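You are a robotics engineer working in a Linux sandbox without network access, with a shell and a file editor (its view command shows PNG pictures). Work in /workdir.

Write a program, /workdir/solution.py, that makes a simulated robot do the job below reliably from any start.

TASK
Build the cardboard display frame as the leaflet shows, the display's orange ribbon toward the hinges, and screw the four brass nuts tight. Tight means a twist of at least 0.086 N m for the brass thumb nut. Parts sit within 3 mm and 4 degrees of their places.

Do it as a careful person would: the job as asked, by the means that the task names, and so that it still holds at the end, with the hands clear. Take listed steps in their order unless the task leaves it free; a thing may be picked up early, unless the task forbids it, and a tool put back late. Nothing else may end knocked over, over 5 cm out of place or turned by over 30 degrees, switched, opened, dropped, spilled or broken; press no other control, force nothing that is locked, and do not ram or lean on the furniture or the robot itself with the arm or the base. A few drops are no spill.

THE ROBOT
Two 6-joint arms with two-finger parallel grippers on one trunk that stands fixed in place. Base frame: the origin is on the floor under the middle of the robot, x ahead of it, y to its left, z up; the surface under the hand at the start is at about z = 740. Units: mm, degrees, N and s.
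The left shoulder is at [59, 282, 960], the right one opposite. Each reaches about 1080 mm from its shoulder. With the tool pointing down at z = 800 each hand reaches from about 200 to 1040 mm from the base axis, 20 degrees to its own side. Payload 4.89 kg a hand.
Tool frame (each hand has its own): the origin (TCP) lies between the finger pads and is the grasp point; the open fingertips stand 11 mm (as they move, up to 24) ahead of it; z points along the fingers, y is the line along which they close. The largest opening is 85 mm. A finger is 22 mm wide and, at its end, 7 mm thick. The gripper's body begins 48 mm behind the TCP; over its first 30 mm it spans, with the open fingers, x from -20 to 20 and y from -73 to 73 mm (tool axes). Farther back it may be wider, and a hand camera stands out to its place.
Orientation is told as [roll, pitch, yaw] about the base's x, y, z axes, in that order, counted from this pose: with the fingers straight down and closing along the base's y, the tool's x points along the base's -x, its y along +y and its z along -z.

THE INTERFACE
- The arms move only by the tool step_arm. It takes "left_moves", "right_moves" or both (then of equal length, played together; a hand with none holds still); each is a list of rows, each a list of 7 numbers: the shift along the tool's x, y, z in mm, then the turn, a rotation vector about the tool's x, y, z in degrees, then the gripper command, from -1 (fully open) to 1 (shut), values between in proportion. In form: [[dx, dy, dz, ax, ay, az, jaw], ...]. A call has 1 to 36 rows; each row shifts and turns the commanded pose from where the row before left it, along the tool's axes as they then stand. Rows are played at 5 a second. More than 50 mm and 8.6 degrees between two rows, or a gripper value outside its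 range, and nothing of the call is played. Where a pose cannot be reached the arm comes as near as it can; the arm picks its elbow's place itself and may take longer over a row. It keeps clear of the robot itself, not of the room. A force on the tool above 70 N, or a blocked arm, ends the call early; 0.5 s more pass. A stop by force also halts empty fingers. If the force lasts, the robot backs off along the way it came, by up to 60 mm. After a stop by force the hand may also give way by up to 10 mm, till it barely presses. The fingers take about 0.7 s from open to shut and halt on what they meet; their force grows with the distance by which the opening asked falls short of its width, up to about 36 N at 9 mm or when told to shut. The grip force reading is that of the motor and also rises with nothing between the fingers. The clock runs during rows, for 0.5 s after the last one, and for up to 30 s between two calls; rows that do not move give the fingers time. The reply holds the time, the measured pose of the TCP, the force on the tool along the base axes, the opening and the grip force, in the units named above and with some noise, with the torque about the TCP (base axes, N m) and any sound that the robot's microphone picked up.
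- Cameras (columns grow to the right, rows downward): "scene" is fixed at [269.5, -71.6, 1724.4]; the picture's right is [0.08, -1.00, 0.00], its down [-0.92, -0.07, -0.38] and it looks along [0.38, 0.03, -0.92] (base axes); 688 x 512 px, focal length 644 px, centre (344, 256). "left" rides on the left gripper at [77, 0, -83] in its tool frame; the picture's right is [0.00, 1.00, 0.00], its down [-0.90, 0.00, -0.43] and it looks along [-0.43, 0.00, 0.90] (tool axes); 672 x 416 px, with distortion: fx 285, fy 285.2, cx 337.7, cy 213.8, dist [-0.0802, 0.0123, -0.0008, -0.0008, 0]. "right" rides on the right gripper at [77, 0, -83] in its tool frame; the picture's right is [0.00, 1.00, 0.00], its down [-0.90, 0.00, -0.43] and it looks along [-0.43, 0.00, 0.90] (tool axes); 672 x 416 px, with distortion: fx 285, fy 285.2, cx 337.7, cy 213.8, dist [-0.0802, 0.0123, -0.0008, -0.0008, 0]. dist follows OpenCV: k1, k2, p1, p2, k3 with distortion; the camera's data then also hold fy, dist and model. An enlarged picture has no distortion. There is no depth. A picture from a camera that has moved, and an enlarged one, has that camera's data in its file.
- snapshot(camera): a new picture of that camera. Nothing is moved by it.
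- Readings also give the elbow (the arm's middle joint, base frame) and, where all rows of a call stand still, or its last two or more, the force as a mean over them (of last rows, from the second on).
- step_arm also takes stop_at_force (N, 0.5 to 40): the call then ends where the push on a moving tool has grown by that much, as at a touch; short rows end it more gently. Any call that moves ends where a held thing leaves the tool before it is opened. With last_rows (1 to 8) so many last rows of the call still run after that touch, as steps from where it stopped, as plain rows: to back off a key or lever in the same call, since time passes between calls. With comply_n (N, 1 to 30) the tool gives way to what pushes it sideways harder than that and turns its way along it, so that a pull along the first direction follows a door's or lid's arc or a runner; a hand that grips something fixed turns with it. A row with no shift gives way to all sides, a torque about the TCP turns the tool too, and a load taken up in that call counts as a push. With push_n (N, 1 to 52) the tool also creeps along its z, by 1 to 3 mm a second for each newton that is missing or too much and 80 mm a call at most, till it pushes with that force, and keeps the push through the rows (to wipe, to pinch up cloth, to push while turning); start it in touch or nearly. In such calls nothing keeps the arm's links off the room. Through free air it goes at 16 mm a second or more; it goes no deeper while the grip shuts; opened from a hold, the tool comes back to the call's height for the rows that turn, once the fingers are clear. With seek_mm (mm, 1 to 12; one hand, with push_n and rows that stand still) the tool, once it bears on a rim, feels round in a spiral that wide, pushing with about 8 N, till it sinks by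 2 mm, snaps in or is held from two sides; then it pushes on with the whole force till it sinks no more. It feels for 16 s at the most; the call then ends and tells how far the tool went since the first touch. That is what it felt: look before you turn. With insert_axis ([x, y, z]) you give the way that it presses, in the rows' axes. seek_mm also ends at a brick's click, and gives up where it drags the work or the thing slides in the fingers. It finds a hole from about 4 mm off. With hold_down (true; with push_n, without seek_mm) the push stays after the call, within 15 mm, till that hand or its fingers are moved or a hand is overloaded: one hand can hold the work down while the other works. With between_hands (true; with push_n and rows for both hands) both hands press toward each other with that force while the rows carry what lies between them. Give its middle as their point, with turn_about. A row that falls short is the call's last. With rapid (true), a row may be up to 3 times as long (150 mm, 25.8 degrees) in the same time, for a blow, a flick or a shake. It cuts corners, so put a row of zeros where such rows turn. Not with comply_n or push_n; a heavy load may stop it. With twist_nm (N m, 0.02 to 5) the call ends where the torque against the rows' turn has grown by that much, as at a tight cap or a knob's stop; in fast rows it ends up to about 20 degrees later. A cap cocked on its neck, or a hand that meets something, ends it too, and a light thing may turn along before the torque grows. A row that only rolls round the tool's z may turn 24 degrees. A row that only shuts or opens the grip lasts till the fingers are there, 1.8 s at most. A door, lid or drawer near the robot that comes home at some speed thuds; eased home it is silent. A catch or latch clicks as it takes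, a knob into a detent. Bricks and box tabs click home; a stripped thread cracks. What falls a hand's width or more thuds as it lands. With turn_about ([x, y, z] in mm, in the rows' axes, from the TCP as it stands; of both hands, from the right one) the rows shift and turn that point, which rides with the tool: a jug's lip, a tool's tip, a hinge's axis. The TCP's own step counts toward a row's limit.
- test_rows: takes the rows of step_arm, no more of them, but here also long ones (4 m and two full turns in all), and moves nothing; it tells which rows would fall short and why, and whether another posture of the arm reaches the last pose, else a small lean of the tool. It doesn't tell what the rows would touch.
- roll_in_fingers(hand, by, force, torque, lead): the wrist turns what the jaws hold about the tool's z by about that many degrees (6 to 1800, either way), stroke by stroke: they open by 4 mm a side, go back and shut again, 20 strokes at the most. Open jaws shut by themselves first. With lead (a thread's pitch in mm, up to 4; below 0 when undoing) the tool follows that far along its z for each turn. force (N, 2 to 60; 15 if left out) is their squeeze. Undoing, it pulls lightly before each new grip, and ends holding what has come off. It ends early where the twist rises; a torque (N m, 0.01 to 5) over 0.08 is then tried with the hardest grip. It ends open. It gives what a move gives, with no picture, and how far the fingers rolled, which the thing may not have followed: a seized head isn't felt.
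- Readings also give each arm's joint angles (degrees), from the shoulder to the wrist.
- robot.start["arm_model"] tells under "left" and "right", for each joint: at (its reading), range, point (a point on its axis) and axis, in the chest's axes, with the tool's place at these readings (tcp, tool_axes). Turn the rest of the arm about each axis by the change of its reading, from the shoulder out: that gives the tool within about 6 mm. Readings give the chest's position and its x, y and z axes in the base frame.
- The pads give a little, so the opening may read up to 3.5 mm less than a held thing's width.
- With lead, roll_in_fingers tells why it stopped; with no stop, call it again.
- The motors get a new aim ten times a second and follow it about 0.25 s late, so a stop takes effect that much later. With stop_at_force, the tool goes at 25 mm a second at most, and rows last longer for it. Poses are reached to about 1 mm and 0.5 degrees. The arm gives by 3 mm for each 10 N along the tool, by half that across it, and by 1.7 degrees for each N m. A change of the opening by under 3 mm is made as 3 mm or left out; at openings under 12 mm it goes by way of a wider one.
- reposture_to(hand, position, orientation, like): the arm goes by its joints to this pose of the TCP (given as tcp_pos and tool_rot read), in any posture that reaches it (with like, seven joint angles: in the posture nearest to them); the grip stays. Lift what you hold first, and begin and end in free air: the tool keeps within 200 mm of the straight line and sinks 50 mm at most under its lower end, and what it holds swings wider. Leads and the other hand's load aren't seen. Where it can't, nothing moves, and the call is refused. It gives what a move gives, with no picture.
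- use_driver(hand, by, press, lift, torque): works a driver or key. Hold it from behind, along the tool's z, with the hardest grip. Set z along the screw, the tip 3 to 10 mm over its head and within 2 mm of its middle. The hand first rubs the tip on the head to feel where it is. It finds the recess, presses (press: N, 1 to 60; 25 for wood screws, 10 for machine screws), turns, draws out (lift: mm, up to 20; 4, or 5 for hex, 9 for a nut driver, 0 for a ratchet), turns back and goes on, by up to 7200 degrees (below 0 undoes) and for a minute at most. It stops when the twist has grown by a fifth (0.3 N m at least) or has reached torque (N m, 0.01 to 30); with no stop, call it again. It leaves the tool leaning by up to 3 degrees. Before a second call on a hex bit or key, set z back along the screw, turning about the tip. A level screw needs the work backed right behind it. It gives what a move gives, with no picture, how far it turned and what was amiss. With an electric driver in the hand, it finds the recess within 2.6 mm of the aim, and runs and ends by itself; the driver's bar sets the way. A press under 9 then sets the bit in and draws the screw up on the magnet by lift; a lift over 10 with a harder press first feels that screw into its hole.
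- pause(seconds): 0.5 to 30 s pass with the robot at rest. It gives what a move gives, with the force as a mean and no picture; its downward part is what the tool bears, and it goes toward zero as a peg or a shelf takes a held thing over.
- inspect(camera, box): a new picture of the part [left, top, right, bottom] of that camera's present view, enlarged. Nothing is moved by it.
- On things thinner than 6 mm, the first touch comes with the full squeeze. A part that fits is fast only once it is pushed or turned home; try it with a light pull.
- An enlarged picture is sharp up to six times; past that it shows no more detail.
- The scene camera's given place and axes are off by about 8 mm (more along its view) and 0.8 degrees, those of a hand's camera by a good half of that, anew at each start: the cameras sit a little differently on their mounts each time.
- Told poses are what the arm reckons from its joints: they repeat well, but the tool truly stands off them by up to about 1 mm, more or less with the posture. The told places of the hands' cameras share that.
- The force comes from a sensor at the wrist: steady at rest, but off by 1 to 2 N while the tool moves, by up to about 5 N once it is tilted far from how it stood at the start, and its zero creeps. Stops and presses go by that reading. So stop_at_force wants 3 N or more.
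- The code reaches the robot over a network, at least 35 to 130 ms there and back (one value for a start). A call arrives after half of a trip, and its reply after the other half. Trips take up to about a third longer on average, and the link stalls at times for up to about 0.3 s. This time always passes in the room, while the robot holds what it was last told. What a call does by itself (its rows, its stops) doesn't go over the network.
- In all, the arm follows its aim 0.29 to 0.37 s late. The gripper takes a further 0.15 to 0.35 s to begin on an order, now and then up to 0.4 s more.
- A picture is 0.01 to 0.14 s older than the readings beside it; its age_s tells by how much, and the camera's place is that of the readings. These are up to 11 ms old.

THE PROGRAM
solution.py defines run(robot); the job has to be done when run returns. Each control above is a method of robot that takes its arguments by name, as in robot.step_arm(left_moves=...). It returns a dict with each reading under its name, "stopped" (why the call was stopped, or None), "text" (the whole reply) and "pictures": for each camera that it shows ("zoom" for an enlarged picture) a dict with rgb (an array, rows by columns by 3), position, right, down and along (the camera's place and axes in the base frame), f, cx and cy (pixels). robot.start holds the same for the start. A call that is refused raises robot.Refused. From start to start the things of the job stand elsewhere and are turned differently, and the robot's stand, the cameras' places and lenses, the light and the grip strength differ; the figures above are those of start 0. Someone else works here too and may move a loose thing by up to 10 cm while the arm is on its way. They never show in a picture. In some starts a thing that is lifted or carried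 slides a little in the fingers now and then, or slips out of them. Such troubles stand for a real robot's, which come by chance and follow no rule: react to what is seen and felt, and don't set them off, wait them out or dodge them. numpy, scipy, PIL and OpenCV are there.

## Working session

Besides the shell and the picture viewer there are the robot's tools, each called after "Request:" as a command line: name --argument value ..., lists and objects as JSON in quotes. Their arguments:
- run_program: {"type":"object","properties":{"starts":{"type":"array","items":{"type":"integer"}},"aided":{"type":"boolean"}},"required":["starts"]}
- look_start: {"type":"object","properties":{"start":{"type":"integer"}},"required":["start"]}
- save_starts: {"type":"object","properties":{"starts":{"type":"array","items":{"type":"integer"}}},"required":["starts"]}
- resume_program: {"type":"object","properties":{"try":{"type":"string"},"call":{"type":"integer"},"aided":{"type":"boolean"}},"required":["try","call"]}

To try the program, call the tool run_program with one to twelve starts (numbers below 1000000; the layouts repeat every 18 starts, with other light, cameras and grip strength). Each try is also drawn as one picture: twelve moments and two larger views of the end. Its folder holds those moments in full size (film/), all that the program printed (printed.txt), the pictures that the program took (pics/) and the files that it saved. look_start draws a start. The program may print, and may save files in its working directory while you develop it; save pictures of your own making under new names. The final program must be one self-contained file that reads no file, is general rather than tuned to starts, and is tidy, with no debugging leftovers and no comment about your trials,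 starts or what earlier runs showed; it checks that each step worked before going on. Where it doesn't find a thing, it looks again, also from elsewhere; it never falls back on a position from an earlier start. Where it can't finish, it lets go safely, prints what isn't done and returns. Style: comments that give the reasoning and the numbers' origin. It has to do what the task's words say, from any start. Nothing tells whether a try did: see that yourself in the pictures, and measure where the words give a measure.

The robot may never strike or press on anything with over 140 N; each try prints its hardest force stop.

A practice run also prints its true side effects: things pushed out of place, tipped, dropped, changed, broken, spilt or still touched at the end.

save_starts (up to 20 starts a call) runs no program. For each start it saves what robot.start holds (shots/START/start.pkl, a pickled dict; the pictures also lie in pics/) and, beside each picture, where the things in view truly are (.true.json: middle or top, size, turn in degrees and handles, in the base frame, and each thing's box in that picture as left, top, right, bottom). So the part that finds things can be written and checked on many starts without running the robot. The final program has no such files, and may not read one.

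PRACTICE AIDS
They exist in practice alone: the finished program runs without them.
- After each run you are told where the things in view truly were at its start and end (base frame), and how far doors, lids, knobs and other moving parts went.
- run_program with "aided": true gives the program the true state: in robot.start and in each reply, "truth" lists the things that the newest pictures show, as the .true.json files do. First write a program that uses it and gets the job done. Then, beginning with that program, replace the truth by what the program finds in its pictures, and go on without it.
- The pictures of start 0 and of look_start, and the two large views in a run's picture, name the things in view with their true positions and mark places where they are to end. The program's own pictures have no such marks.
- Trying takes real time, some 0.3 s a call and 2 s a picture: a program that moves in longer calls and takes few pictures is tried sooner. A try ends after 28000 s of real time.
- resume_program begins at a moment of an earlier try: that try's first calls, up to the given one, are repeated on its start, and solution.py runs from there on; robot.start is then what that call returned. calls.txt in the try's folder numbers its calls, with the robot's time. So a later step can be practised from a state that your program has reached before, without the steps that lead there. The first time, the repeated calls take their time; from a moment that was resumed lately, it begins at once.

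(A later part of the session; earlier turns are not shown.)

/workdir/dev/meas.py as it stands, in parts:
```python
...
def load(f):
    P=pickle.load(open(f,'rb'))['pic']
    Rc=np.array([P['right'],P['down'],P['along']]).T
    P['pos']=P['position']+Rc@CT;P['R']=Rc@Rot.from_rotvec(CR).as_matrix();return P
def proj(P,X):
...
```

```bash
mkdir -p /workdir/src; cd /workdir; cat > src/a_head.py <<'E'
"""Builds the cardboard display frame and screws its four thumb nuts tight."""

import itertools

import cv2
import numpy as np
from scipy import fft, ndimage
from scipy.optimize import least_squares
from scipy.spatial.transform import Rotation

TABLE_Z = 740.0
UP = np.array([0.0, 0.0, 1.0])
TOOL_DOWN = np.diag([-1.0, 1.0, -1.0])
FULL_OPEN = 85.0


class Trouble(Exception):
    """A step did not work; the text says what was seen or felt."""


# ---------------------------------------------------------------- poses (4 x 4, mm, degrees)

def unit(v):
    return v / np.linalg.norm(v, axis=-1, keepdims=True)


def wrap(angle, period=360.0):
    return (angle + period / 2) % period - period / 2


def turn(rotvec):
    return Rotation.from_rotvec(np.asarray(rotvec, float), degrees=True).as_matrix()


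def rotvec_of(rotation):
    return Rotation.from_matrix(rotation).as_rotvec(degrees=True)


def pose(position=(0, 0, 0), rotation=None):
    result = np.eye(4)
    result[:3, 3] = position
    if rotation is not None:
        result[:3, :3] = rotation
    return result


def flat_pose(position, yaw):
    return pose(position, turn([0, 0, yaw]))


def nudge(six):
    """The pose of a shift (first three) and a rotation vector (last three)."""
    return pose(six[:3], turn(six[3:]))


def inverse(frame):
    return pose(-frame[:3, :3].T @ frame[:3, 3], frame[:3, :3].T)


def carry(frame, points):
    return np.asarray(points, float) @ frame[:3, :3].T + frame[:3, 3]


def raised(frame, height):
    return pose([0, 0, height]) @ frame


def yaw_of(frame):
    return np.degrees(np.arctan2(frame[1, 0], frame[0, 0]))


def tilt_of(frame):
    return np.degrees(np.arccos(np.clip(frame[2, 2], -1, 1)))


def gap(a, b):
    """Distance and angle between two poses."""
    return np.linalg.norm(a[:3, 3] - b[:3, 3]), np.linalg.norm(rotvec_of(a[:3, :3].T @ b[:3, :3]))


def level_gap(a, b):
    return np.linalg.norm(a[:2, 3] - b[:2, 3])


def tool_axes(yaw, lean=0.0, roll=0.0):
    """Fingers down; a positive lean, about the closing line, lifts the camera's side."""
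    return turn([0, 0, yaw]) @ TOOL_DOWN @ turn([0, lean, 0]) @ turn([roll, 0, 0])

E
cat > src/b_vision.py <<'E'

# ---------------------------------------------------------------- pictures

class View:
    """An enlarged picture: a plain pinhole view with its camera's pose."""

    def __init__(self, picture, correction=np.eye(4)):
        self.rgb = np.asarray(picture["rgb"], np.float32)
        axes = np.array([picture["right"], picture["down"], picture["along"]], float).T
        self.told = pose(picture["position"], Rotation.from_matrix(axes).as_matrix())
        self.camera = self.told @ correction
        self.f = picture["f"]
        # The given centre counts from the pixels' corner, array indices from their middle.
        self.centre = np.array([picture["cx"], picture["cy"]]) - 0.5
        # On a log scale an edge is as strong in shade as in light.
        self.log = np.log(cv2.GaussianBlur(self.rgb, (0, 0), 0.7) + 12.0)

    def project(self, points, camera=None):
        camera = self.camera if camera is None else camera
        q = (np.asarray(points, float) - camera[:3, 3]) @ camera[:3, :3]
        return self.centre + self.f * q[..., :2] / np.maximum(q[..., 2:], 1.0)

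    def ray(self, pixels):
        flat = (np.asarray(pixels, float) - self.centre) / self.f
        return unit(np.concatenate([flat, np.ones_like(flat[..., :1])], -1) @ self.camera[:3, :3].T)

    def on_level(self, pixels, z):
        ray = self.ray(pixels)
        return self.camera[:3, 3] + ray * (z - self.camera[2, 3]) / ray[..., 2:]

    def holds(self, pixels, margin=1.0):
        size = np.array(self.rgb.shape[1::-1])
        return np.all((pixels >= margin) & (pixels <= size - 1 - margin), axis=-1)

    def sample(self, pixels, image=None):
        image = self.log if image is None else image
        grid = np.asarray(pixels, np.float32).reshape(len(pixels), -1, 2)
        values = cv2.remap(image, grid[..., 0], grid[..., 1], cv2.INTER_LINEAR, borderMode=cv2.BORDER_REPLICATE)
        return values.reshape(np.shape(pixels)[:-1] + image.shape[2:])


class Plan:
    """A level area as the views show it from straight above, on a regular grid."""

    def __init__(self, views, low, high, z, cell):
        self.low, self.cell, self.z = np.asarray(low, float), cell, z
        x, y = np.meshgrid(np.arange(low[0], high[0], cell), np.arange(low[1], high[1], cell), indexing="ij")
        points = np.stack([x, y, np.full_like(x, z)], -1)
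        self.rgb = np.zeros(x.shape + (3,), np.float32)
        self.slopes = np.zeros(x.shape + (2, 3), np.float32)
        self.seen = np.zeros(x.shape, bool)
        for view in views:
            pixels = view.project(points)
            fresh = view.holds(pixels, 3) & ~self.seen
            if not fresh.any():
                continue
            # Each view is smoothed to the grid and differenced alone, so seams make no edges.
            size = view.f * cell / np.linalg.norm(points[fresh].mean(0) - view.camera[:3, 3])
            log = view.sample(pixels, cv2.GaussianBlur(view.log, (0, 0), max(0.3, 0.4 * size)))
            self.slopes[fresh] = np.stack(np.gradient(log, axis=(0, 1)), -2)[fresh]
            self.rgb[fresh] = np.exp(log[fresh]) - 12.0
            self.seen |= fresh

    def place(self, index):
        return np.append(self.low + self.cell * np.asarray(index, float), self.z)

    def directions(self):
        """Edge directions as complex numbers of twice the angle, of length 1 on any clear edge."""
        field = ((self.slopes[..., 0, :] + 1j * self.slopes[..., 1, :]) ** 2).mean(-1)
        return (field / (np.abs(field) + 0.035 ** 2)).astype(np.complex64)


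# ---------------------------------------------------------------- the flat parts

HOLES = np.array([[68.0, 31.0, 0.0], [68.0, -31.0, 0.0], [-68.0, -31.0, 0.0], [-68.0, 31.0, 0.0]])


def rectangle_edges(half_x, half_y, face_inside, centre=(0.0, 0.0), spacing=3.0):
    """Rows of edge point, direction into the face, on the four sides of a rectangle."""
    rows = []
    for axis, sign in itertools.product((0, 1), (-1, 1)):
        half = (half_x, half_y)
        reach = half[1 - axis] - 2.5
        for along in np.linspace(-reach, reach, int(2 * reach / spacing) + 1):
            point, inward = np.array([*centre, 0.0]), np.zeros(3)
            point[axis] += sign * half[axis]
            point[1 - axis] += along
            inward[axis] = -sign if face_inside else sign
            rows.append([point, inward])
    return np.array(rows)


def circle_edges(centre, radius, count, face_inside):
    angles = np.linspace(0, 2 * np.pi, count, endpoint=False)
    out = np.stack([np.cos(angles), np.sin(angles), np.zeros(count)], -1)
    return np.stack([centre + radius * out, -out if face_inside else out], 1)


class Part:
    """A flat part. Its frame lies in the middle of its top face, x along its length."""

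    def __init__(self, name, half, thickness, rest_z, groups, period=180.0):
        self.name, self.half, self.thickness, self.rest_z, self.period = name, half, thickness, rest_z, period
        edges = np.concatenate([rows for rows, _, _ in groups])
        self.points, self.inward = edges[:, 0], edges[:, 1]
        # Each edge point knows its face's colour, and how far a search may run across it.
        self.colour = np.concatenate([[colour] * len(rows) for rows, colour, _ in groups])
        self.span = np.concatenate([[span] * len(rows) for rows, _, span in groups])
        self.corners = np.array([[sx * half[0], sy * half[1], 0.0] for sx in (-1, 1) for sy in (-1, 1)])


def sheet(name, colour, window):
    holes = np.concatenate([circle_edges(hole, 2.75, 12, False) for hole in HOLES])
    return Part(name, (77.0, 40.0), 4.0, TABLE_Z + 16.0, [(rectangle_edges(77.0, 40.0, True), colour, 9.0),
                                                          (rectangle_edges(*window, False), colour, 9.0),
                                                          (holes, colour, 2.0)])


def display_edges():
    screen = rectangle_edges(57.0, 20.5, True, spacing=2.0)
    screen = screen[(screen[:, 0, 1] < 0) | (np.abs(screen[:, 0, 0]) > 25.0)]
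    ribbon = rectangle_edges(22.0, 5.2, True, centre=(0.0, 19.2), spacing=2.0)
    return [(screen, "black", 9.0), (ribbon, "orange", 4.0)]


SPACER = sheet("brown spacer", "brown", (50.0, 18.0))
FRAME = sheet("white frame", "white", (61.2, 25.2))
BEZEL = sheet("green bezel", "green", (55.0, 19.5))
PLATE = Part("back plate", (77.0, 40.0), 6.0, TABLE_Z + 6.0, [(rectangle_edges(77.0, 40.0, True, spacing=2.0), "brown", 9.0)])
DISPLAY = Part("display", (60.0, 24.0), 14.0, TABLE_Z + 14.0, display_edges(), period=360.0)


def has_colour(rgb, colour):
    """Loose tests on colour ratios, which hold under any of the room's lights."""
    r, g, b = np.moveaxis(np.maximum(rgb, 0.0) + 6.0, -1, 0)
    tests = {"brown": (r > 1.2 * g) & (g > 1.15 * b) & (r > 1.65 * b) & (r > 35),
             "orange": (r > 1.45 * g) & (r > 2.3 * b) & (r > 55),
             "green": (g > 1.05 * r) & (g > 1.3 * b),
             "white": (r < 1.65 * b) & (g < 1.1 * r) & (g > 0.95 * b) & (g > 60),
             "black": (r < 1.9 * b)}
    return np.select([colour == name for name in tests], list(tests.values()), False)


def find_edges(view, part, frame, reach):
    """Searches across each edge of the part, from its face outward, for the first clear step.

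    The first step is the top face's own border; the side walls come after it. Gives, for the
    edge points that were found: their indices, pixels, and picture normals in mm per pixel.
    """
    points = carry(frame, part.points)
    inward = part.inward @ frame[:3, :3].T
    at = view.project(points)
    along = view.project(points + 0.5 * np.cross(frame[:3, 2], inward)) - at
    out = view.project(points - inward) - at
    normal = unit(along[:, ::-1] * [1, -1] + 1e-9)
    scale = (out * normal).sum(1)
    normal, scale = normal * np.sign(scale)[:, None], np.abs(scale) + 1e-6
    half = np.maximum(np.minimum(reach, part.span) * scale, 2.5)
    steps = np.arange(-np.ceil(half.max()) - 2, np.ceil(half.max()) + 2.1, 0.5)
    line = at[:, None] + steps[:, None] * normal[:, None]
    profile = sum(view.sample(line + k * along[:, None]) for k in (-1, 0, 1)) / 3
    slope = np.sqrt((np.gradient(profile, axis=1) ** 2).mean(-1)) * 2
    usable = (np.abs(steps) <= half[:, None]) & view.holds(line, 3)
    before = np.exp(np.roll(profile, 4, axis=1)) - 12.0
    peak = (slope >= np.roll(slope, 1, 1)) & (slope > np.roll(slope, -1, 1)) & usable
    peak &= has_colour(before, part.colour[:, None])
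    strongest = (slope * peak).max(1, keepdims=True)
    peak &= (slope > 0.028) & (slope > 0.35 * strongest)
    found = np.flatnonzero(peak.any(1) & (part.span >= min(reach, 4.0)))
    first = peak[found].argmax(1)
    left, middle, right = (slope[found, first + k] for k in (-1, 0, 1))
    offset = steps[first] + 0.25 * (left - right) / (left - 2 * middle + right - 1e-9)
    return found, at[found] + offset[:, None] * normal[found], normal[found] / scale[found, None]


def edge_misfit(view, part, frame, edges, camera=None):
    found, pixels, normals = edges
    return ((view.project(carry(frame, part.points[found]), camera) - pixels) * normals).sum(1)


def solve(misfit, size, softness, prior=None, rounds=6):
    """Gauss-Newton with Cauchy weights, so that stray edges count for little."""
    x = np.zeros(size)
    for _ in range(rounds):
        residual = misfit(x)
        jacobian = np.stack([(misfit(x + 0.01 * step) - residual) / 0.01 for step in np.eye(size)], 1)
        weight = 1 / (1 + (residual / softness) ** 2)
        normal, pull = jacobian.T @ (jacobian * weight[:, None]) + 1e-3 * np.eye(size), jacobian.T @ (weight * residual)
        if prior is not None:
            normal, pull = normal + np.diag(prior), pull + prior * x
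        x = x - np.linalg.solve(normal, pull)
    return x


def fit_part(views, part, frame, reaches=(6.0, 4.0, 2.0, 1.2), level=False):
    """Draws the part's pose onto its edges. Gives the pose and the share of edges that agree."""
    for reach in reaches:
        edges = [find_edges(view, part, frame, reach) for view in views]
        if sum(len(e[0]) for e in edges) < 20:
            return frame, 0.0
        # Height and tilt are held back while the edges are still uncertain, or known to be level.
        stiff = 1e4 if level else 0.02 * reach
        start = frame
        step = solve(lambda x: np.concatenate([edge_misfit(v, part, start @ nudge(x), e) for v, e in zip(views, edges)]),
                     6, 0.15 * reach, np.array([0, 0, 0.02 * reach if level else stiff, stiff, stiff, 0]))
        frame = start @ nudge(step)
    agreed = np.zeros(len(part.points), bool)
    for view, e in zip(views, edges):
        pixel_mm = np.linalg.norm(e[2], axis=1)
        agreed[e[0][np.abs(edge_misfit(view, part, frame, e)) < 0.3 + 0.4 * pixel_mm]] = True
    return frame, agreed.mean()


def match_part(plan, part, count):
    """The best places and turns of the part's outline in a plan, as (score, pose)."""
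    shape = [fft.next_fast_len(n + 1) for n in plan.seen.shape]
    field = fft.fft2(cv2.GaussianBlur(plan.directions().view(np.float32).reshape(*plan.seen.shape, 2), (0, 0), 0.7)
                     .view(np.complex64)[..., 0], shape)
    long_edges = part.span > 3.0
    points = part.points[long_edges, 0] + 1j * part.points[long_edges, 1]
    normals = part.inward[long_edges, 0] + 1j * part.inward[long_edges, 1]
    best, best_yaw = np.full(shape, -1.0, np.float32), np.zeros(shape, np.float32)
    for yaw in np.arange(0.0, part.period, 3.0):
        spin = np.exp(1j * np.radians(yaw))
        cells = points * spin / plan.cell
        stencil = np.zeros(shape, np.complex64)
        np.add.at(stencil, (np.rint(cells.real).astype(int), np.rint(cells.imag).astype(int)), (normals * spin) ** 2)
        score = fft.ifft2(field * np.conj(fft.fft2(stencil))).real / len(points)
        best_yaw[score > best] = yaw
        best = np.maximum(best, score)
    tops = np.argwhere((best == ndimage.maximum_filter(best, int(14 / plan.cell))) & (best > 0.15))
    tops = sorted(tops, key=lambda index: -best[tuple(index)])[:count]
    return [(best[tuple(index)], flat_pose(plan.place(index), best_yaw[tuple(index)])) for index in tops]

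E
cat > dev/t_scene.py <<'E'
import sys,json,pickle,time
exec(open('src/a_head.py').read());exec(open('src/b_vision.py').read())
def truth(s):
    T={}
    for c in ('scene','left','right'):
        for t in json.load(open(f'shots/{s}/pics/000_{c}.true.json'))['things']: T[(t['name'],tuple(t['centre']))]=t
    return list(T.values())
N={'oak':PLATE,'bro':SPACER,'whi':FRAME,'gre':BEZEL,'dis':DISPLAY}
for s in range(18):
    d=pickle.load(open(f'shots/{s}/start.pkl','rb'));v=View(d['pictures']['scene']);T=truth(s)
    t0=time.time();line=''
    for k,part in N.items():
        plan=Plan([v],(250,-450),(1100,480),part.rest_z,2.0)
        tr=[t['centre'] for t in T if t['name'][:3]==k]
        line+=' | '+k
        for sc,fr in match_part(plan,part,6):
            f2,q=fit_part([v],part,fr,level=True)
            dd=min(np.linalg.norm(np.array(c[:2])-fr[:2,3]) for c in tr)
            if q>.3 or dd<35: line+=' %s%.2f/%.2f'%('*' if dd<35 else '',sc,q)
    print(s,line,'%.1fs'%(time.time()-t0))
E
python3 dev/t_scene.py
```

```text
0  | oak *0.77/0.84 0.77/0.80 0.74/0.88 | bro *0.79/0.77 *0.78/0.89 *0.53/0.26 | whi *0.87/0.78 *0.82/0.70 *0.60/0.49 *0.54/0.44 *0.53/0.46 *0.53/0.51 | gre *0.73/0.68 *0.53/0.45 | dis *0.84/0.72 0.65/0.48 0.65/0.41 0.57/0.45 0.56/0.37 1.6s
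1  | oak *0.79/0.87 0.69/0.74 0.66/0.54 0.64/0.77 | bro *0.77/0.53 *0.74/0.76 *0.64/0.52 | whi *0.83/0.66 *0.76/0.78 *0.67/0.58 *0.52/0.57 | gre *0.68/0.75 *0.60/0.49 | dis *0.86/0.66 0.61/0.37 0.58/0.34 0.57/0.42 0.53/0.47 0.53/0.34 1.6s
2  | oak 0.79/0.70 0.78/0.86 *0.74/0.89 | bro *0.82/0.83 *0.80/0.87 *0.51/0.43 | whi *0.84/0.97 *0.84/0.89 *0.66/0.56 *0.59/0.58 0.51/0.34 | gre *0.70/0.89 *0.52/0.40 | dis *0.83/0.69 0.59/0.40 0.59/0.32 0.58/0.46 0.57/0.47 1.6s
3  | oak 0.79/0.88 0.77/0.73 *0.75/0.77 | bro *0.80/0.86 *0.79/0.73 | whi *0.86/0.74 *0.85/0.90 *0.65/0.55 *0.62/0.51 *0.60/0.57 *0.51/0.39 | gre *0.63/0.72 | dis *0.84/0.63 0.63/0.58 0.61/0.49 0.60/0.43 0.58/0.49 0.58/0.46 1.6s
4  | oak 0.81/0.91 0.80/0.73 *0.73/0.71 | bro *0.81/0.93 *0.80/0.80 0.50/0.43 | whi *0.88/0.71 *0.86/0.84 *0.64/0.51 *0.62/0.55 *0.54/0.41 *0.52/0.45 | gre *0.68/0.81 *0.49/0.43 | dis *0.84/0.69 0.61/0.40 0.60/0.49 0.59/0.50 0.59/0.49 0.57/0.35 1.6s
5  | oak 0.76/0.75 0.76/0.92 *0.75/0.88 | bro *0.81/0.80 *0.80/0.83 | whi *0.86/0.66 *0.85/0.80 *0.69/0.54 *0.61/0.53 *0.52/0.43 *0.51/0.48 | gre *0.73/0.86 | dis *0.84/0.70 0.61/0.59 0.61/0.46 0.59/0.40 0.58/0.46 0.58/0.46 1.6s
6  | oak 0.75/0.95 *0.73/0.86 0.72/0.88 | bro *0.79/0.91 *0.79/0.94 *0.56/0.54 | whi *0.86/0.86 *0.83/0.98 *0.66/0.55 *0.62/0.60 *0.53/0.46 0.52/0.34 | gre *0.73/0.92 | dis *0.85/0.81 0.63/0.63 0.63/0.45 0.61/0.36 0.59/0.44 0.58/0.40 1.6s
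7  | oak *0.75/0.88 0.73/0.82 0.66/0.96 | bro *0.78/0.72 *0.76/0.86 *0.54/0.25 | whi *0.81/0.76 *0.76/0.78 *0.56/0.48 *0.51/0.52 *0.51/0.45 *0.50/0.48 | gre *0.68/0.88 | dis *0.86/0.68 0.63/0.38 0.63/0.35 0.61/0.44 0.59/0.37 0.58/0.43 1.6s
8  | oak *0.78/0.83 0.77/0.92 0.75/0.82 | bro *0.78/0.78 *0.78/0.88 | whi *0.83/0.81 *0.82/0.75 *0.65/0.51 *0.60/0.50 *0.58/0.49 *0.53/0.49 | gre *0.76/0.91 | dis *0.83/0.80 0.64/0.49 0.62/0.47 0.60/0.54 0.59/0.51 0.57/0.46 1.6s
9  | oak 0.79/0.93 0.74/0.91 *0.73/0.67 | bro *0.80/0.80 *0.76/0.87 *0.54/0.26 *0.51/0.37 | whi *0.86/0.84 *0.83/0.68 *0.69/0.47 *0.53/0.46 0.52/0.32 *0.52/0.32 | gre | dis *0.66/0.46 0.63/0.47 0.62/0.35 0.60/0.46 0.59/0.39 0.57/0.35 1.6s
10  | oak 0.77/0.91 *0.76/0.80 0.74/0.73 | bro *0.81/0.83 *0.78/0.73 | whi *0.87/0.77 *0.81/0.83 *0.69/0.51 *0.66/0.49 *0.61/0.55 *0.61/0.54 | gre *0.72/0.79 | dis *0.72/0.60 0.60/0.39 0.60/0.37 0.59/0.49 0.57/0.55 1.6s
11  | oak 0.73/0.89 0.73/0.69 *0.71/0.90 | bro *0.80/0.87 *0.78/0.80 *0.51/0.37 | whi *0.81/0.75 *0.77/0.95 *0.66/0.61 *0.55/0.56 | gre *0.73/0.84 | dis 0.60/0.54 0.59/0.34 0.58/0.47 0.57/0.43 0.57/0.41 1.6s
12  | oak 0.78/0.74 0.76/0.93 *0.74/0.84 | bro *0.77/0.95 *0.76/0.82 *0.54/0.44 | whi *0.81/0.96 *0.79/0.93 *0.58/0.58 0.50/0.42 *0.49/0.51 *0.49/0.46 | gre *0.68/0.73 *0.54/0.44 | dis *0.71/0.67 0.63/0.54 0.60/0.38 0.56/0.49 0.55/0.51 1.6s
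13  | oak 0.80/0.90 0.76/0.86 *0.73/0.83 | bro *0.81/0.91 *0.76/0.75 *0.49/0.45 | whi *0.85/0.93 *0.79/0.93 *0.52/0.44 *0.50/0.47 0.50/0.42 0.50/0.40 | gre *0.73/0.89 *0.51/0.54 | dis *0.83/0.70 0.62/0.43 0.62/0.36 0.59/0.41 0.57/0.43 0.56/0.45 1.6s
14  | oak *0.76/0.74 0.75/0.73 0.75/0.93 | bro *0.81/0.90 *0.76/0.79 0.50/0.43 | whi *0.87/0.83 *0.81/0.92 *0.60/0.56 0.53/0.38 *0.50/0.46 0.50/0.36 | gre *0.73/0.85 | dis *0.83/0.76 0.61/0.40 0.59/0.48 0.56/0.44 0.56/0.36 1.6s
15  | oak 0.79/0.69 0.75/0.93 *0.72/0.89 | bro *0.83/0.84 *0.78/0.88 *0.54/0.36 | whi *0.82/0.89 *0.80/0.68 *0.68/0.60 *0.61/0.44 *0.60/0.47 *0.59/0.56 | gre *0.61/0.33 | dis *0.71/0.58 0.60/0.48 *0.60/0.52 0.60/0.43 0.60/0.55 0.58/0.49 1.6s
16  | oak 0.77/0.89 *0.72/0.88 0.70/0.76 | bro *0.81/0.89 *0.76/0.76 *0.50/0.42 | whi *0.85/0.77 *0.78/0.94 *0.70/0.56 *0.64/0.53 *0.58/0.57 0.51/0.35 | gre *0.58/0.75 | dis *0.86/0.69 0.58/0.49 0.58/0.41 0.57/0.38 0.57/0.50 0.57/0.42 1.6s
17  | oak *0.66/0.93 0.54/0.34 | bro *0.62/0.69 0.59/0.52 0.48/0.55 | whi 0.68/0.31 *0.66/0.38 *0.62/0.22 *0.60/0.28 *0.58/0.25 | gre *0.65/0.92 *0.52/0.47 | dis 0.84/0.82 0.72/0.45 0.65/0.43 0.64/0.52 0.61/0.44 0.59/0.47 1.6s
```

```bash
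cd /workdir; cat > src/c_arm.py <<'E'

# ---------------------------------------------------------------- an arm and its camera

def finger_reach(opening):
    """How far the fingertips stand ahead of the TCP: they swing on 57 mm links, 11 to 24 mm."""
    return 24.3 - 57.15 * (0.995 - np.sqrt(1 - (opening / 114.3 - 0.096) ** 2))


class Arm:
    def __init__(self, robot, side):
        self.robot, self.side = robot, side
        self.reply = robot.start
        self.aim = self.tool
        self.opening = FULL_OPEN
        picture = robot.start["pictures"][side]
        self.lens = {key: picture[key] for key in ("f", "cx", "cy", "dist")}
        self.size = np.array(np.shape(picture["rgb"])[1::-1])
        self.mount = inverse(self.tool) @ View(picture).told
        self.correction = np.eye(4)
        self.calibrated = False
        model = robot.start["arm_model"][side]
        points, axes = np.array(model["point"]), np.array(model["axis"])
        self.base = points[0] + robot.start["chest position"]
        across = axes[1]
        in_plane = points - np.outer(points @ across, across)
        self.upper, self.fore = np.linalg.norm(in_plane[3] - in_plane[0]), np.linalg.norm(in_plane[4] - in_plane[3])
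        self.wrist_link = abs((points[6] - points[4]) @ axes[5])
        self.side_step = (points[5] - points[0]) @ across
        self.hand_length = (np.array(model["tcp"]) - points[5]) @ np.array(model["tool_axes"][2])

    def read(self, name):
        return np.array(self.reply[f"{self.side}_{name}"], float)

    @property
    def tool(self):
        rotation = Rotation.from_euler("xyz", self.read("tool_rot"), degrees=True).as_matrix()
        return pose(self.read("tcp_pos"), rotation @ TOOL_DOWN)

    def posture(self, tool):
        """For a tool pose: reach to spare (mm), last joint's turn, arm's bearing, wrist housings."""
        wrist = tool[:3, 3] - self.hand_length * tool[:3, 2]
        span = wrist - self.base
        distance = max(np.hypot(span[0], span[1]), abs(self.side_step) + 1)
        bearing = np.arctan2(span[1], span[0]) - np.arcsin(self.side_step / distance)
        across = np.array([-np.sin(bearing), np.cos(bearing), 0.0])
        link = unit(np.cross(tool[:3, 2], across))
        fore_end = wrist - self.wrist_link * link - self.side_step * across
        stretch = np.linalg.norm(fore_end - self.base)
        twist = np.degrees(np.arctan2(np.cross(-link, tool[:3, 0]) @ tool[:3, 2], -link @ tool[:3, 0]))
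        spare = min(self.upper + self.fore - stretch, stretch - 200.0)
        return spare, twist, np.degrees(bearing), np.array([wrist, wrist - self.wrist_link * link, fore_end])

    def reaches(self, tool, spare=8.0):
        margin, twist = self.posture(tool)[:2]
        return margin > spare and abs(twist) < 168.0

    def path(self, target, step):
        """Poses on the straight way there, turning the way round that the last joint allows."""
        start = self.aim
        z = start[:3, :3].T @ target[:3, 2]
        axis = np.cross(UP, z)
        swing = axis * np.degrees(np.arctan2(np.linalg.norm(axis), z[2])) / (np.linalg.norm(axis) + 1e-12)
        spin = rotvec_of((start[:3, :3] @ turn(swing)).T @ target[:3, :3])[2]
        (_, twist0, bearing0, _), (_, twist1, bearing1, _) = self.posture(start), self.posture(target)
        wanted = twist1 - twist0 - (bearing1 - bearing0)
        spin = wanted + wrap(spin - wanted)
        shift = target[:3, 3] - start[:3, 3]
        count = int(max(np.linalg.norm(shift) / step, np.hypot(np.linalg.norm(swing), spin) / 8.0)) + 1
        return [pose(start[:3, 3] + t * shift, start[:3, :3] @ turn(t * swing) @ turn([0, 0, t * spin]))
                for t in np.arange(1, count + 1) / count]

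    def play(self, poses, **options):
        """Runs through the poses; gives why it was stopped, or None."""
        for first in range(0, len(poses), 36):
            rows = []
            for target in poses[first:first + 36]:
                step = inverse(self.aim) @ target
                rows.append([*map(float, step[:3, 3]), *map(float, rotvec_of(step[:3, :3])), 1 - 2 * float(self.opening) / FULL_OPEN])
                self.aim = target
            self.take(self.robot.step_arm(**{f"{self.side}_moves": rows}, **options))
            if self.reply["stopped"]:
                return self.reply["stopped"]
        return None

    def take(self, reply):
        """The robot keeps its aim between calls, unless it was stopped or fell short."""
        self.reply = reply
        distance, angle = gap(self.aim, self.tool)
        if reply["stopped"] or distance > 1.5 or angle > 0.8:
            self.aim = self.tool

    def move(self, *targets, step=40.0, **options):
        start, poses = self.aim, []
        for target in targets:
            poses += self.path(target, step)
            self.aim = target
        self.aim = start
        return self.play(poses, **options)

    def settle(self, target, within=0.6, tries=3):
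        """The arm lands on steps of about 1 mm and 0.5 degrees; this seeks the nearest one."""
        for _ in range(tries):
            distance, angle = gap(self.tool, target)
            if level_gap(self.tool, target) < within and distance < 1.0 and angle < 0.42:
                break
            self.move(self.aim @ inverse(self.tool) @ target, step=10.0)

    def travel(self, target, height):
        """Up to at least that height, across, and down to the target."""
        here = self.aim
        level = max(height, min(here[2, 3], target[2, 3]))
        stops = [raised(end, level - end[2, 3]) for end in (here, target) if end[2, 3] < level - 1]
        if self.move(*stops, target) or gap(self.tool, target)[0] > 8.0:
            raise Trouble(f"the {self.side} arm did not get to {target[:3, 3].round()}: {self.reply['stopped']}")
        self.settle(target, within=1.5, tries=1)

    def grip(self, opening, rows=3):
        self.opening = opening
        self.play([self.aim] * rows)
        return float(self.read("grip_width"))

    def camera_at(self, tool):
        return tool @ self.mount @ self.correction

    def tool_of(self, view):
        return view.told @ inverse(self.mount)

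    def aimed(self, point, distance, axes):
        """The tool pose with these axes from which the camera looks straight at the point."""
        camera = axes @ self.mount[:3, :3]
        return pose(point - distance * camera[:, 2] - axes @ self.mount[:3, 3], axes)

    def enlarge(self, box):
        picture = self.robot.inspect(camera=self.side, box=[int(v) for v in np.rint(box)])["pictures"]["zoom"]
        return View(picture, self.correction)

    def look(self, points, margin):
        """An enlarged picture that takes in the points, with a margin in mm around them."""
        q = carry(inverse(self.camera_at(self.tool)), np.reshape(points, (-1, 3)))
        depth = np.maximum(q[:, 2:], 20.0)
        flat = np.clip(np.concatenate([(q[:, :2] + margin) / depth, (q[:, :2] - margin) / depth]), -1.4, 1.4)
        r2 = (flat ** 2).sum(1, keepdims=True)
        k1, k2 = self.lens["dist"][:2]
        pixels = flat * (1 + k1 * r2 + k2 * r2 ** 2) * self.lens["f"] + [self.lens["cx"], self.lens["cy"]]
        low, high = np.clip(pixels.min(0), 0, self.size), np.clip(pixels.max(0), 0, self.size)
        # The box gets the picture's own shape, and six times is the most that shows more.
        half = self.size / 2 * np.clip(((high - low) / self.size).max(), 1 / 6, 1.0)
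        middle = np.clip((low + high) / 2, half, self.size - half)
        return self.enlarge([*(middle - half), *(middle + half)])

E
cat > dev/e3.py <<'E'
NAMES={'oak':PLATE,'bro':SPACER,'whi':FRAME,'gre':BEZEL,'dis':DISPLAY}
def fmt(T): return '%s yaw %.2f tilt %.2f'%(T[:3,3].round(2),yaw_of(T),tilt_of(T))
def show(arm,m):
    L=arm.reply;h=arm.side
    print(m,'|',h,'t',L['t'],L[h+'_tcp_pos'],L[h+'_tool_rot'],'F',L[h+'_wrist_force'],'T',L[h+'_wrist_torque'],'w',L[h+'_grip_width'],L[h+'_grip_force'],'stop',L['stopped'],L.get('sound',''))
def calibrate(arm,part,frame):
    yaw=wrap(yaw_of(frame),180)+90
    seen=[]
    for dy,lean,roll in [(0,10,0),(-90,0,0),(-160,0,0),(-90,25,-20),(0,-20,0),(0,0,22),(70,10,0)]:
        T=arm.aimed(frame[:3,3],225,tool_axes(yaw+dy,lean,roll))
        if not arm.reaches(T): print('skip',dy,lean,roll);continue
        arm.travel(T,850)
        v=arm.look(carry(frame,part.corners),25 if not seen else 14)
        plan=Plan([v],frame[:2,3]-130,frame[:2,3]+130,frame[2,3],1.5)
        sc,g=match_part(plan,part,1)[0]
        g[:3,:3]=turn([0,0,yaw_of(frame)+wrap(yaw_of(g)-yaw_of(frame),180)])
        f,q=fit_part([v],part,g)
        print('cal',sc,q,fmt(f))
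        seen.append((v,find_edges(v,part,f,1.2)))
        if len(seen)==1: frame=flat_pose([*f[:2,3],part.rest_z],yaw_of(f))
    def mis(x):
        return np.concatenate([edge_misfit(v,part,frame@nudge(x[6:]),e,v.told@nudge(x[:6])) for v,e in seen])
    x=np.zeros(12)
    x=least_squares(mis,x,loss='soft_l1',f_scale=.3).x
    print('corr',x[:6].round(2),fmt(frame@nudge(x[6:])),'mad',np.median(np.abs(mis(x))))
    arm.correction=nudge(x[:6])
def locate(arm,part,frame,margin=20):
    v=arm.look(carry(frame,part.corners),margin)
    f,q=fit_part([v],part,frame)
    print('locate',part.name,'%.2f'%q,fmt(f))
    return f
def run(robot):
    L,R=Arm(robot,'left'),Arm(robot,'right')
    T=robot.start['truth']
    def tr(k): return [flat_pose([*t['centre'][:2],NAMES[k].rest_z],t['yaw']) for t in T if t['name'][:3]==k]
    L.travel(pose([380,450,1000],tool_axes(0)),1000)
    arm=R
    br=sorted(tr('bro'),key=lambda f:f[0,3])
    calibrate(arm,SPACER,br[0])
    plate=tr('oak')[0]
    # finger reach
    spot=carry(plate,[-20,-170,0])
    for w in (85,78,48,16,0):
        arm.travel(pose([*spot[:2],775],tool_axes(45)),810); arm.grip(w)
        arm.move(raised(arm.aim,-30),step=1.5,stop_at_force=3); show(arm,'touch %s reach %.1f'%(w,finger_reach(w)))
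        arm.take(robot.pause(seconds=.5)); show(arm,'   pause')
    arm.travel(raised(arm.aim,60),810);arm.grip(85)
    wh=sorted(tr('whi'),key=lambda f:f[0,3])
    for part,frame,seat,w,squeeze in [(SPACER,br[0],4,78,74),(SPACER,br[1],8,78,0),(DISPLAY,tr('dis')[0],16,48,43),(FRAME,wh[0],12,78,74),(FRAME,wh[1],16,78,74),(BEZEL,tr('gre')[0],20,78,74)]:
        print('=====',part.name)
        if seat==4:
            arm.travel(pose(plate[:3,3]+[0,0,75],tool_axes(yaw_of(plate))),830)
            plate=locate(arm,PLATE,plate); plate=locate(arm,PLATE,plate,8)
            print(fmt(plate))
            plate=flat_pose(plate[:3,3],yaw_of(plate))
            for s in HOLES: arm.look(carry(plate,s+[0,0,20]),10)
        yaw=yaw_of(plate)+wrap(yaw_of(frame)-yaw_of(plate),180)
        frame=flat_pose(frame[:3,3],yaw_of(frame) if part is DISPLAY else yaw)
        arm.opening=85 if w>60 else 66
        arm.travel(pose(frame[:3,3]+[0,0,60],tool_axes(yaw)),830)
        frame=locate(arm,part,frame)
        yaw=yaw+wrap(yaw_of(frame)-yaw,180)
        g=pose(frame[:3,3]+[0,0,finger_reach(w)-6.5],tool_axes(yaw))
        arm.move(raised(g,20));frame=locate(arm,part,frame,8)
        g=pose(frame[:3,3]+[0,0,finger_reach(w)-6.5],tool_axes(yaw+wrap(yaw_of(frame)-yaw,180)))
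        arm.move(g,step=4,stop_at_force=5);show(arm,'down')
        arm.grip(squeeze,5);show(arm,'grip')
        held=inverse(arm.tool)@frame
        arm.move(raised(arm.aim,35),step=12);show(arm,'lift')
        f=locate(arm,part,arm.tool@held,8); print('   held',fmt(inverse(arm.tool)@f),'expected',fmt(held)); held=inverse(arm.tool)@f
        goal=plate@pose([0,0,seat])
        if part is not DISPLAY and abs(wrap(yaw_of(f)-yaw_of(goal)))>90: goal=goal@flat_pose([0,0,0],180)
        hover=raised(goal,26-seat+4+4 if part is not DISPLAY else 12)
        arm.travel(hover@inverse(held),arm.aim[2,3])
        f=locate(arm,part,arm.tool@held,8); held=inverse(arm.tool)@f;print('   held',fmt(held))
        arm.move(hover@inverse(held));arm.settle(hover@inverse(held))
        print('   err',fmt(inverse(goal)@arm.tool@held))
        arm.move(raised(goal,2.5 if part is not DISPLAY else 0.5)@inverse(held),step=2,stop_at_force=4);show(arm,'insert')
        f=locate(arm,part,arm.tool@held,8);print('   err',fmt(inverse(goal)@f))
        arm.grip(85 if w>60 else 60,4);show(arm,'open')
        arm.move(raised(arm.aim,50),step=15)
        f=locate(arm,part,goal,8);print('   final',fmt(inverse(goal)@f))
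        for s in HOLES: arm.look(carry(plate,s+[0,0,22]),8)
    arm.travel(pose([380,-450,1000],tool_axes(0)),900)
E
cat src/a_head.py src/b_vision.py src/c_arm.py dev/e3.py > solution.py
```

```text
(no output)
```

Request:
run_program --starts '[4]' --aided true

```text
start 4: the program crashed; ended at 116 s after 103 calls; force stops 0; side effects: frame sheet is still touched; frame panel is still touched; picture: runs/005_start4/film.png
truly, at the start (base frame, mm): oak back plate middle [628.0, -64.0, 756.0], turned -44.0 degrees; brown spacer sheet middle [426.0, -8.0, 754.0], turned -47.0 degrees; brown spacer sheet middle [837.0, -128.0, 754.0], turned -41.0 degrees; white frame sheet middle [766.0, -211.0, 754.0], turned -42.0 degrees; white frame sheet middle [509.0, 65.0, 754.0], turned -47.0 degrees; green bezel sheet middle [591.0, 138.0, 754.0], turned -48.0 degrees; display panel middle [725.0, 6.0, 747.0], turned -54.0 degrees; brass thumb nut middle [479.0, -165.0, 746.0], turned -100.0 degrees; brass thumb nut middle [394.0, -105.0, 746.0], turned -57.0 degrees; brass thumb nut middle [712.0, -272.0, 746.0], turned -60.0 degrees; brass thumb nut middle [624.0, -311.0, 746.0], turned -87.0 degrees; sheet rest middle [509.0, 65.0, 746.0], turned -48.0 degrees; frame leaflet middle [826.0, 136.0, 873.0], turned -46.0 degrees; mailer left front ear middle [833.0, -496.0, 741.0], turned to -0.0 degrees (shut 90.0, open 0.0); mailer left inner wall middle [839.0, -379.0, 741.0], turned to 0.0 degrees (shut 90.0, open 0.0); mailer left wall top middle [863.0, -403.0, 741.0], turned to 0.0 degrees (shut 90.0, open 0.0)
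truly, at the end (base frame, mm): oak back plate middle [591.0, -97.0, 756.0], turned -44.0 degrees; brown spacer sheet middle [590.0, -97.0, 764.0], turned -44.0 degrees; brown spacer sheet middle [579.0, -108.0, 775.0], turned -44.0 degrees; white frame sheet middle [766.0, -211.0, 754.0], turned -42.0 degrees; white frame sheet middle [509.0, 65.0, 754.0], turned -47.0 degrees; green bezel sheet middle [591.0, 138.0, 754.0], turned -48.0 degrees; display panel middle [631.0, -61.0, 780.0], turned -43.0 degrees; brass thumb nut middle [479.0, -164.0, 746.0], turned -101.0 degrees; brass thumb nut middle [394.0, -105.0, 746.0], turned -57.0 degrees; brass thumb nut middle [712.0, -272.0, 746.0], turned -60.0 degrees; brass thumb nut middle [624.0, -311.0, 746.0], turned -87.0 degrees; peg strip middle [552.0, -148.0, 747.0], turned -45.0 degrees; sheet rest middle [509.0, 65.0, 746.0], turned -48.0 degrees; sheet rest middle [801.0, -170.0, 746.0], turned -40.0 degrees; frame leaflet middle [826.0, 136.0, 873.0], turned -46.0 degrees; door middle [440.0, 793.0, 999.0], turned to 0.0 degrees (shut 0.0, open 100.0)
truly, parts that move: mailer left front ear turns from 90 (shut) to 0 (open) degrees: -0 at the start, -0 to -0 on the way, -0 at the end; mailer left inner wall turns from 90 (shut) to 0 (open) degrees: 0 at the start, 0 to 0 on the way, 0 at the end; mailer left wall top turns from 90 (shut) to 0 (open) degrees: 0 at the start, 0 to 0 on the way, 0 at the end; door turns from 0 (shut) to 100 (open) degrees: 0 at the start, 0 to 0 on the way, 0 at the end; mailer left outer wall turns from 90 (shut) to 0 (open) degrees: -0 at the start, -0 to -0 on the way, -0 at the end
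0] [-0.2, 0.1, -41.4] F [0.2, -0.4, 1.5] T [0.04, 0.03, -0.01] w 78.0 31.8 stop None 
lift | right t 94.7 [838.1, -128.0, 796.1] [-0.2, 0.1, -41.4] F [0.4, 0.2, 0.0] T [-0.04, 0.05, -0.01] w 78.0 31.5 stop None 
locate brown spacer 0.62 [ 838.5  -128.38  789.04] yaw -41.99 tilt 0.77
   held [-0.56  0.01  7.06] yaw -179.41 tilt 179.19 expected [-0.68 -0.88  6.37] yaw -179.54 tilt 179.67
locate brown spacer 0.66 [631.21 -63.53 780.14] yaw -43.48 tilt 1.20
   held [-0.69  0.47  7.36] yaw -179.33 tilt 178.19
   err [ 0.39  0.78 27.81] yaw 0.03 tilt 0.24
insert | right t 102.4 [630.7, -64.5, 788.1] [-0.2, 2.0, -42.6] F [-0.3, 0.0, 3.7] T [-0.05, -0.08, 0.01] w 78.0 31.4 stop stopped in row 3 (right hand): the force on the tool changed by as much as was asked; the commanded pose now lies on the row's line, as far along as the tool got 
locate brown spacer 0.64 [630.7  -64.49 780.68] yaw -43.22 tilt 1.28
   err [2.000e-02 8.000e-02 2.857e+01] yaw 0.18 tilt 1.28
open | right t 104.4 [629.9, -65.0, 787.3] [-1.1, 2.7, -42.7] F [0.8, 0.4, 0.9] T [-0.05, 0.11, 0.0] w 85.2 0.0 stop None 
locate brown spacer 0.42 [626.99 -64.8  769.52] yaw -40.81 tilt 18.27
   final [-2.47 -2.7  17.4 ] yaw 2.60 tilt 18.27
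===== display
locate display 0.81 [726.39   4.34 753.19] yaw -54.27 tilt 0.21
locate display 0.82 [726.25   4.75 753.06] yaw -54.29 tilt 0.27
down | right t 110.6 [725.7, 3.7, 767.4] [-0.1, 0.1, -54.5] F [0.4, -0.2, 1.8] T [0.04, 0.06, 0.01] w 66.5 0.0 stop None 
grip | right t 112.9 [725.7, 3.7, 767.6] [-0.1, 0.1, -54.5] F [0.1, -0.2, 1.9] T [0.02, 0.04, 0.01] w 47.9 18.4 stop None 
lift | right t 114.2 [725.6, 3.8, 802.7] [-0.1, 0.1, -54.6] F [-0.2, 0.3, -0.2] T [-0.04, -0.04, 0.0] w 47.9 18.4 stop None 
locate display 0.79 [725.33   3.84 787.83] yaw -54.71 tilt 0.42
   held [ 0.16 -0.17 14.87] yaw -179.89 tilt 179.53 expected [ 0.52  1.08 14.53] yaw 179.79 tilt 179.85
Traceback (most recent call last):
  File "solution.py", line 546, in run
    arm.travel(hover@inverse(held),arm.aim[2,3])
    ~~~~~~~~~~^^^^^^^^^^^^^^^^^^^^^^^^^^^^^^^^^^
  File "solution.py", line 436, in travel
    raise Trouble(f"the {self.side} arm did not get to {target[:3, 3].round()}: {self.reply['stopped']}")
<run_path>.Trouble: the right arm did not get to [631. -65. 787.]: None
```

```bash
cd /workdir/runs/005_start4; sed -e 's/the force on the tool changed by as much as was asked.*//' printed.txt | cut -c1-220 | head -64; ls pics | grep png | tr '\n' ' '
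```

```text
cal 0.75502664 0.9790209790209791 [428.31  -2.15 751.24] yaw -46.93 tilt 0.33
cal 0.736982 0.7762237762237763 [434.84 -11.17 751.88] yaw -46.85 tilt 0.59
cal 0.74392784 0.9475524475524476 [428.32 -16.77 751.98] yaw -46.77 tilt 1.33
cal 0.74753857 0.9545454545454546 [434.48  -9.79 751.37] yaw -46.91 tilt 1.06
cal 0.7592026 0.9055944055944056 [429.12  -1.94 754.25] yaw -46.85 tilt 0.88
cal 0.6508453 0.8706293706293706 [429.73  -2.99 750.82] yaw -46.92 tilt 0.53
cal 0.66479295 0.7867132867132867 [421.16  -5.95 751.16] yaw -46.92 tilt 0.41
corr [-1.83 -6.35 -4.87 -0.46 -0.61  0.33] [427.3   -9.39 754.54] yaw -47.39 tilt 0.13 mad 0.1652528567137716
touch 85 reach 11.0 | right t 31.7 [495.5, -172.2, 750.9] [0.0, 0.1, 45.1] F [-0.1, -0.5, 1.7] T [0.11, -0.02, 0.0] w 85.2 0.4 stop stopped in row 20 (right hand): 
   pause | right t 32.8 [495.5, -172.2, 751.0] [-0.1, 0.1, 45.1] F [0.1, -0.3, 1.4] T [0.06, 0.02, 0.0] w 85.2 0.1 stop None 
touch 78 reach 13.7 | right t 40.0 [495.4, -173.0, 753.7] [0.0, 0.1, 44.6] F [0.5, -0.3, 1.8] T [0.06, 0.05, 0.0] w 78.4 0.0 stop stopped in row 18 (right hand): 
   pause | right t 41.1 [495.4, -173.0, 753.8] [0.0, 0.1, 44.6] F [0.3, -0.1, 1.4] T [0.01, 0.05, 0.01] w 78.4 0.1 stop None 
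touch 48 reach 21.5 | right t 46.7 [496.2, -172.5, 773.0] [-0.1, -0.1, 45.1] F [-0.4, -0.2, 0.9] T [0.07, -0.02, 0.0] w 48.5 0.5 stop stopped in row 4 (right hand): 
   pause | right t 47.8 [496.2, -172.5, 773.1] [-0.1, -0.1, 45.1] F [0.0, -0.4, 0.4] T [0.08, 0.03, 0.0] w 48.5 0.2 stop None 
touch 16 reach 24.5 | right t 52.0 [495.3, -172.9, 776.1] [0.2, 0.0, 45.1] F [0.1, -0.4, 2.1] T [0.1, 0.01, 0.01] w 16.3 0.4 stop stopped in row 3 (right hand): 
   pause | right t 53.1 [495.3, -173.0, 776.2] [0.2, 0.0, 45.1] F [0.2, -0.5, 1.3] T [0.08, 0.04, 0.01] w 16.3 0.1 stop None 
touch 0 reach 24.3 | right t 58.7 [496.4, -171.8, 769.9] [-0.1, -0.1, 44.6] F [-0.2, 0.0, 1.0] T [-0.01, -0.05, 0.01] w 0.0 24.3 stop stopped in row 5 (right hand): 
   pause | right t 59.8 [496.4, -171.8, 770.0] [-0.2, -0.1, 44.6] F [-0.6, 0.2, 0.9] T [-0.03, -0.09, 0.01] w 0.0 23.7 stop None 
===== brown spacer
locate back plate 0.32 [631.02 -63.91 743.9 ] yaw -43.25 tilt 1.41
locate back plate 0.30 [630.64 -64.53 744.12] yaw -43.40 tilt 0.96
[630.64 -64.53 744.12] yaw -43.40 tilt 0.96
locate brown spacer 0.73 [427.26  -9.14 754.15] yaw -47.39 tilt 0.48
locate brown spacer 0.77 [427.33  -8.78 754.69] yaw -47.34 tilt 0.21
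down | right t 73.6 [427.1, -9.9, 761.9] [-0.1, 0.0, -47.2] F [-0.2, 0.3, 1.7] T [-0.03, -0.04, 0.0] w 85.2 0.1 stop None 
grip | right t 75.9 [427.0, -9.9, 762.1] [-0.1, 0.0, -47.2] F [-0.3, 0.1, 1.6] T [0.0, -0.03, 0.0] w 78.0 18.6 stop None 
lift | right t 77.2 [426.9, -9.9, 797.0] [-0.1, 0.0, -47.2] F [0.1, -0.1, 0.4] T [0.02, 0.01, -0.02] w 78.0 18.2 stop None 
locate brown spacer 0.72 [426.6   -9.05 790.  ] yaw -47.49 tilt 0.20
   held [0.83 0.37 7.  ] yaw -179.71 tilt 179.79 expected [0.6  1.01 7.4 ] yaw -179.86 tilt 179.73
locate brown spacer 0.62 [630.67 -65.15 777.07] yaw -43.35 tilt 0.92
   held [ 0.65 -0.05  7.93] yaw -179.75 tilt 178.86
   err [-0.05  0.38 30.27] yaw 0.06 tilt 0.13
insert | right t 81.9 [631.5, -64.9, 781.3] [-0.3, 0.9, -43.1] F [-0.1, 0.5, 2.3] T [-0.11, -0.09, 0.0] w 78.0 18.0 stop stopped in row 5 (right hand): 
locate brown spacer 0.64 [631.13 -63.88 773.2 ] yaw -43.50 tilt 1.31
   err [-0.08  0.81 25.08] yaw -0.09 tilt 1.31
open | right t 83.9 [631.4, -64.9, 781.2] [-0.3, 0.8, -43.1] F [0.1, 0.6, 1.1] T [-0.08, 0.01, 0.0] w 85.2 0.1 stop None 
locate brown spacer 0.42 [629.17 -63.9  762.74] yaw -45.35 tilt 13.71
   final [-1.5  -0.55 14.63] yaw -1.94 tilt 13.71
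===== brown spacer
locate brown spacer 0.72 [ 838.12 -129.26  752.48] yaw -41.90 tilt 1.88
locate brown spacer 0.71 [ 838.   -128.82  754.63] yaw -41.86 tilt 0.24
down | right t 91.4 [838.1, -127.7, 760.9] [-0.2, 0.1, -41.4] F [0.2, -0.1, 1.8] T [0.0, 0.02, 0.0] w 85.2 0.1 stop None 
grip | right t 93.5 [838.1, -127.7, 761.0] [-0.2, 0.1, -41.4] F [0.2, -0.4, 1.5] T [0.04, 0.03, -0.01] w 78.0 31.8 stop None 
lift | right t 94.7 [838.1, -128.0, 796.1] [-0.2, 0.1, -41.4] F [0.4, 0.2, 0.0] T [-0.04, 0.05, -0.01] w 78.0 31.5 stop None 
locate brown spacer 0.62 [ 838.5  -128.38  789.04] yaw -41.99 tilt 0.77
   held [-0.56  0.01  7.06] yaw -179.41 tilt 179.19 expected [-0.68 -0.88  6.37] yaw -179.54 tilt 179.67
locate brown spacer 0.66 [631.21 -63.53 780.14] yaw -43.48 tilt 1.20
   held [-0.69  0.47  7.36] yaw -179.33 tilt 178.19
   err [ 0.39  0.78 27.81] yaw 0.03 tilt 0.24
insert | right t 102.4 [630.7, -64.5, 788.1] [-0.2, 2.0, -42.6] F [-0.3, 0.0, 3.7] T [-0.05, -0.08, 0.01] w 78.0 31.4 stop stopped in row 3 (right hand): 
locate brown spacer 0.64 [630.7  -64.49 780.68] yaw -43.22 tilt 1.28
   err [2.000e-02 8.000e-02 2.857e+01] yaw 0.18 tilt 1.28
open | right t 104.4 [629.9, -65.0, 787.3] [-1.1, 2.7, -42.7] F [0.8, 0.4, 0.9] T [-0.05, 0.11, 0.0] w 85.2 0.0 stop None 
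locate brown spacer 0.42 [626.99 -64.8  769.52] yaw -40.81 tilt 18.27
   final [-2.47 -2.7  17.4 ] yaw 2.60 tilt 18.27
===== display
locate display 0.81 [726.39   4.34 753.19] yaw -54.27 tilt 0.21
locate display 0.82 [726.25   4.75 753.06] yaw -54.29 tilt 0.27
down | right t 110.6 [725.7, 3.7, 767.4] [-0.1, 0.1, -54.5] F [0.4, -0.2, 1.8] T [0.04, 0.06, 0.01] w 66.5 0.0 stop None 
grip | right t 112.9 [725.7, 3.7, 767.6] [-0.1, 0.1, -54.5] F [0.1, -0.2, 1.9] T [0.02, 0.04, 0.01] w 47.9 18.4 stop None 
lift | right t 114.2 [725.6, 3.8, 802.7] [-0.1, 0.1, -54.6] F [-0.2, 0.3, -0.2] T [-0.04, -0.04, 0.0] w 47.9 18.4 stop None 
locate display 0.79 [725.33   3.84 787.83] yaw -54.71 tilt 0.42
   held [ 0.16 -0.17 14.87] yaw -179.89 tilt 179.53 expected [ 0.52  1.08 14.53] yaw 179.79 tilt 179.85
Traceback (most recent call last):
000_left.png 000_right.png 000_scene.png 005_zoom.png 007_zoom.png 010_zoom.png 012_zoom.png 015_zoom.png 017_zoom.png 019_zoom.png 054_zoom.png 055_zoom.png 056_zoom.png 057_zoom.png 058_zoom.png 059_zoom.png 062_zoom.png 064_zoom.png 069_zoom.png 071_zoom.png 075_zoom.png 078_zoom.png 079_zoom.png 080_zoom.png 081_zoom.png 082_zoom.png 086_zoom.png 088_zoom.png 093_zoom.png 096_zoom.png 103_zoom.png 107_zoom.png 108_zoom.png 109_zoom.png 110_zoom.png 111_zoom.png 113_zoom.png 115_zoom.png 120_zoom.png 
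```

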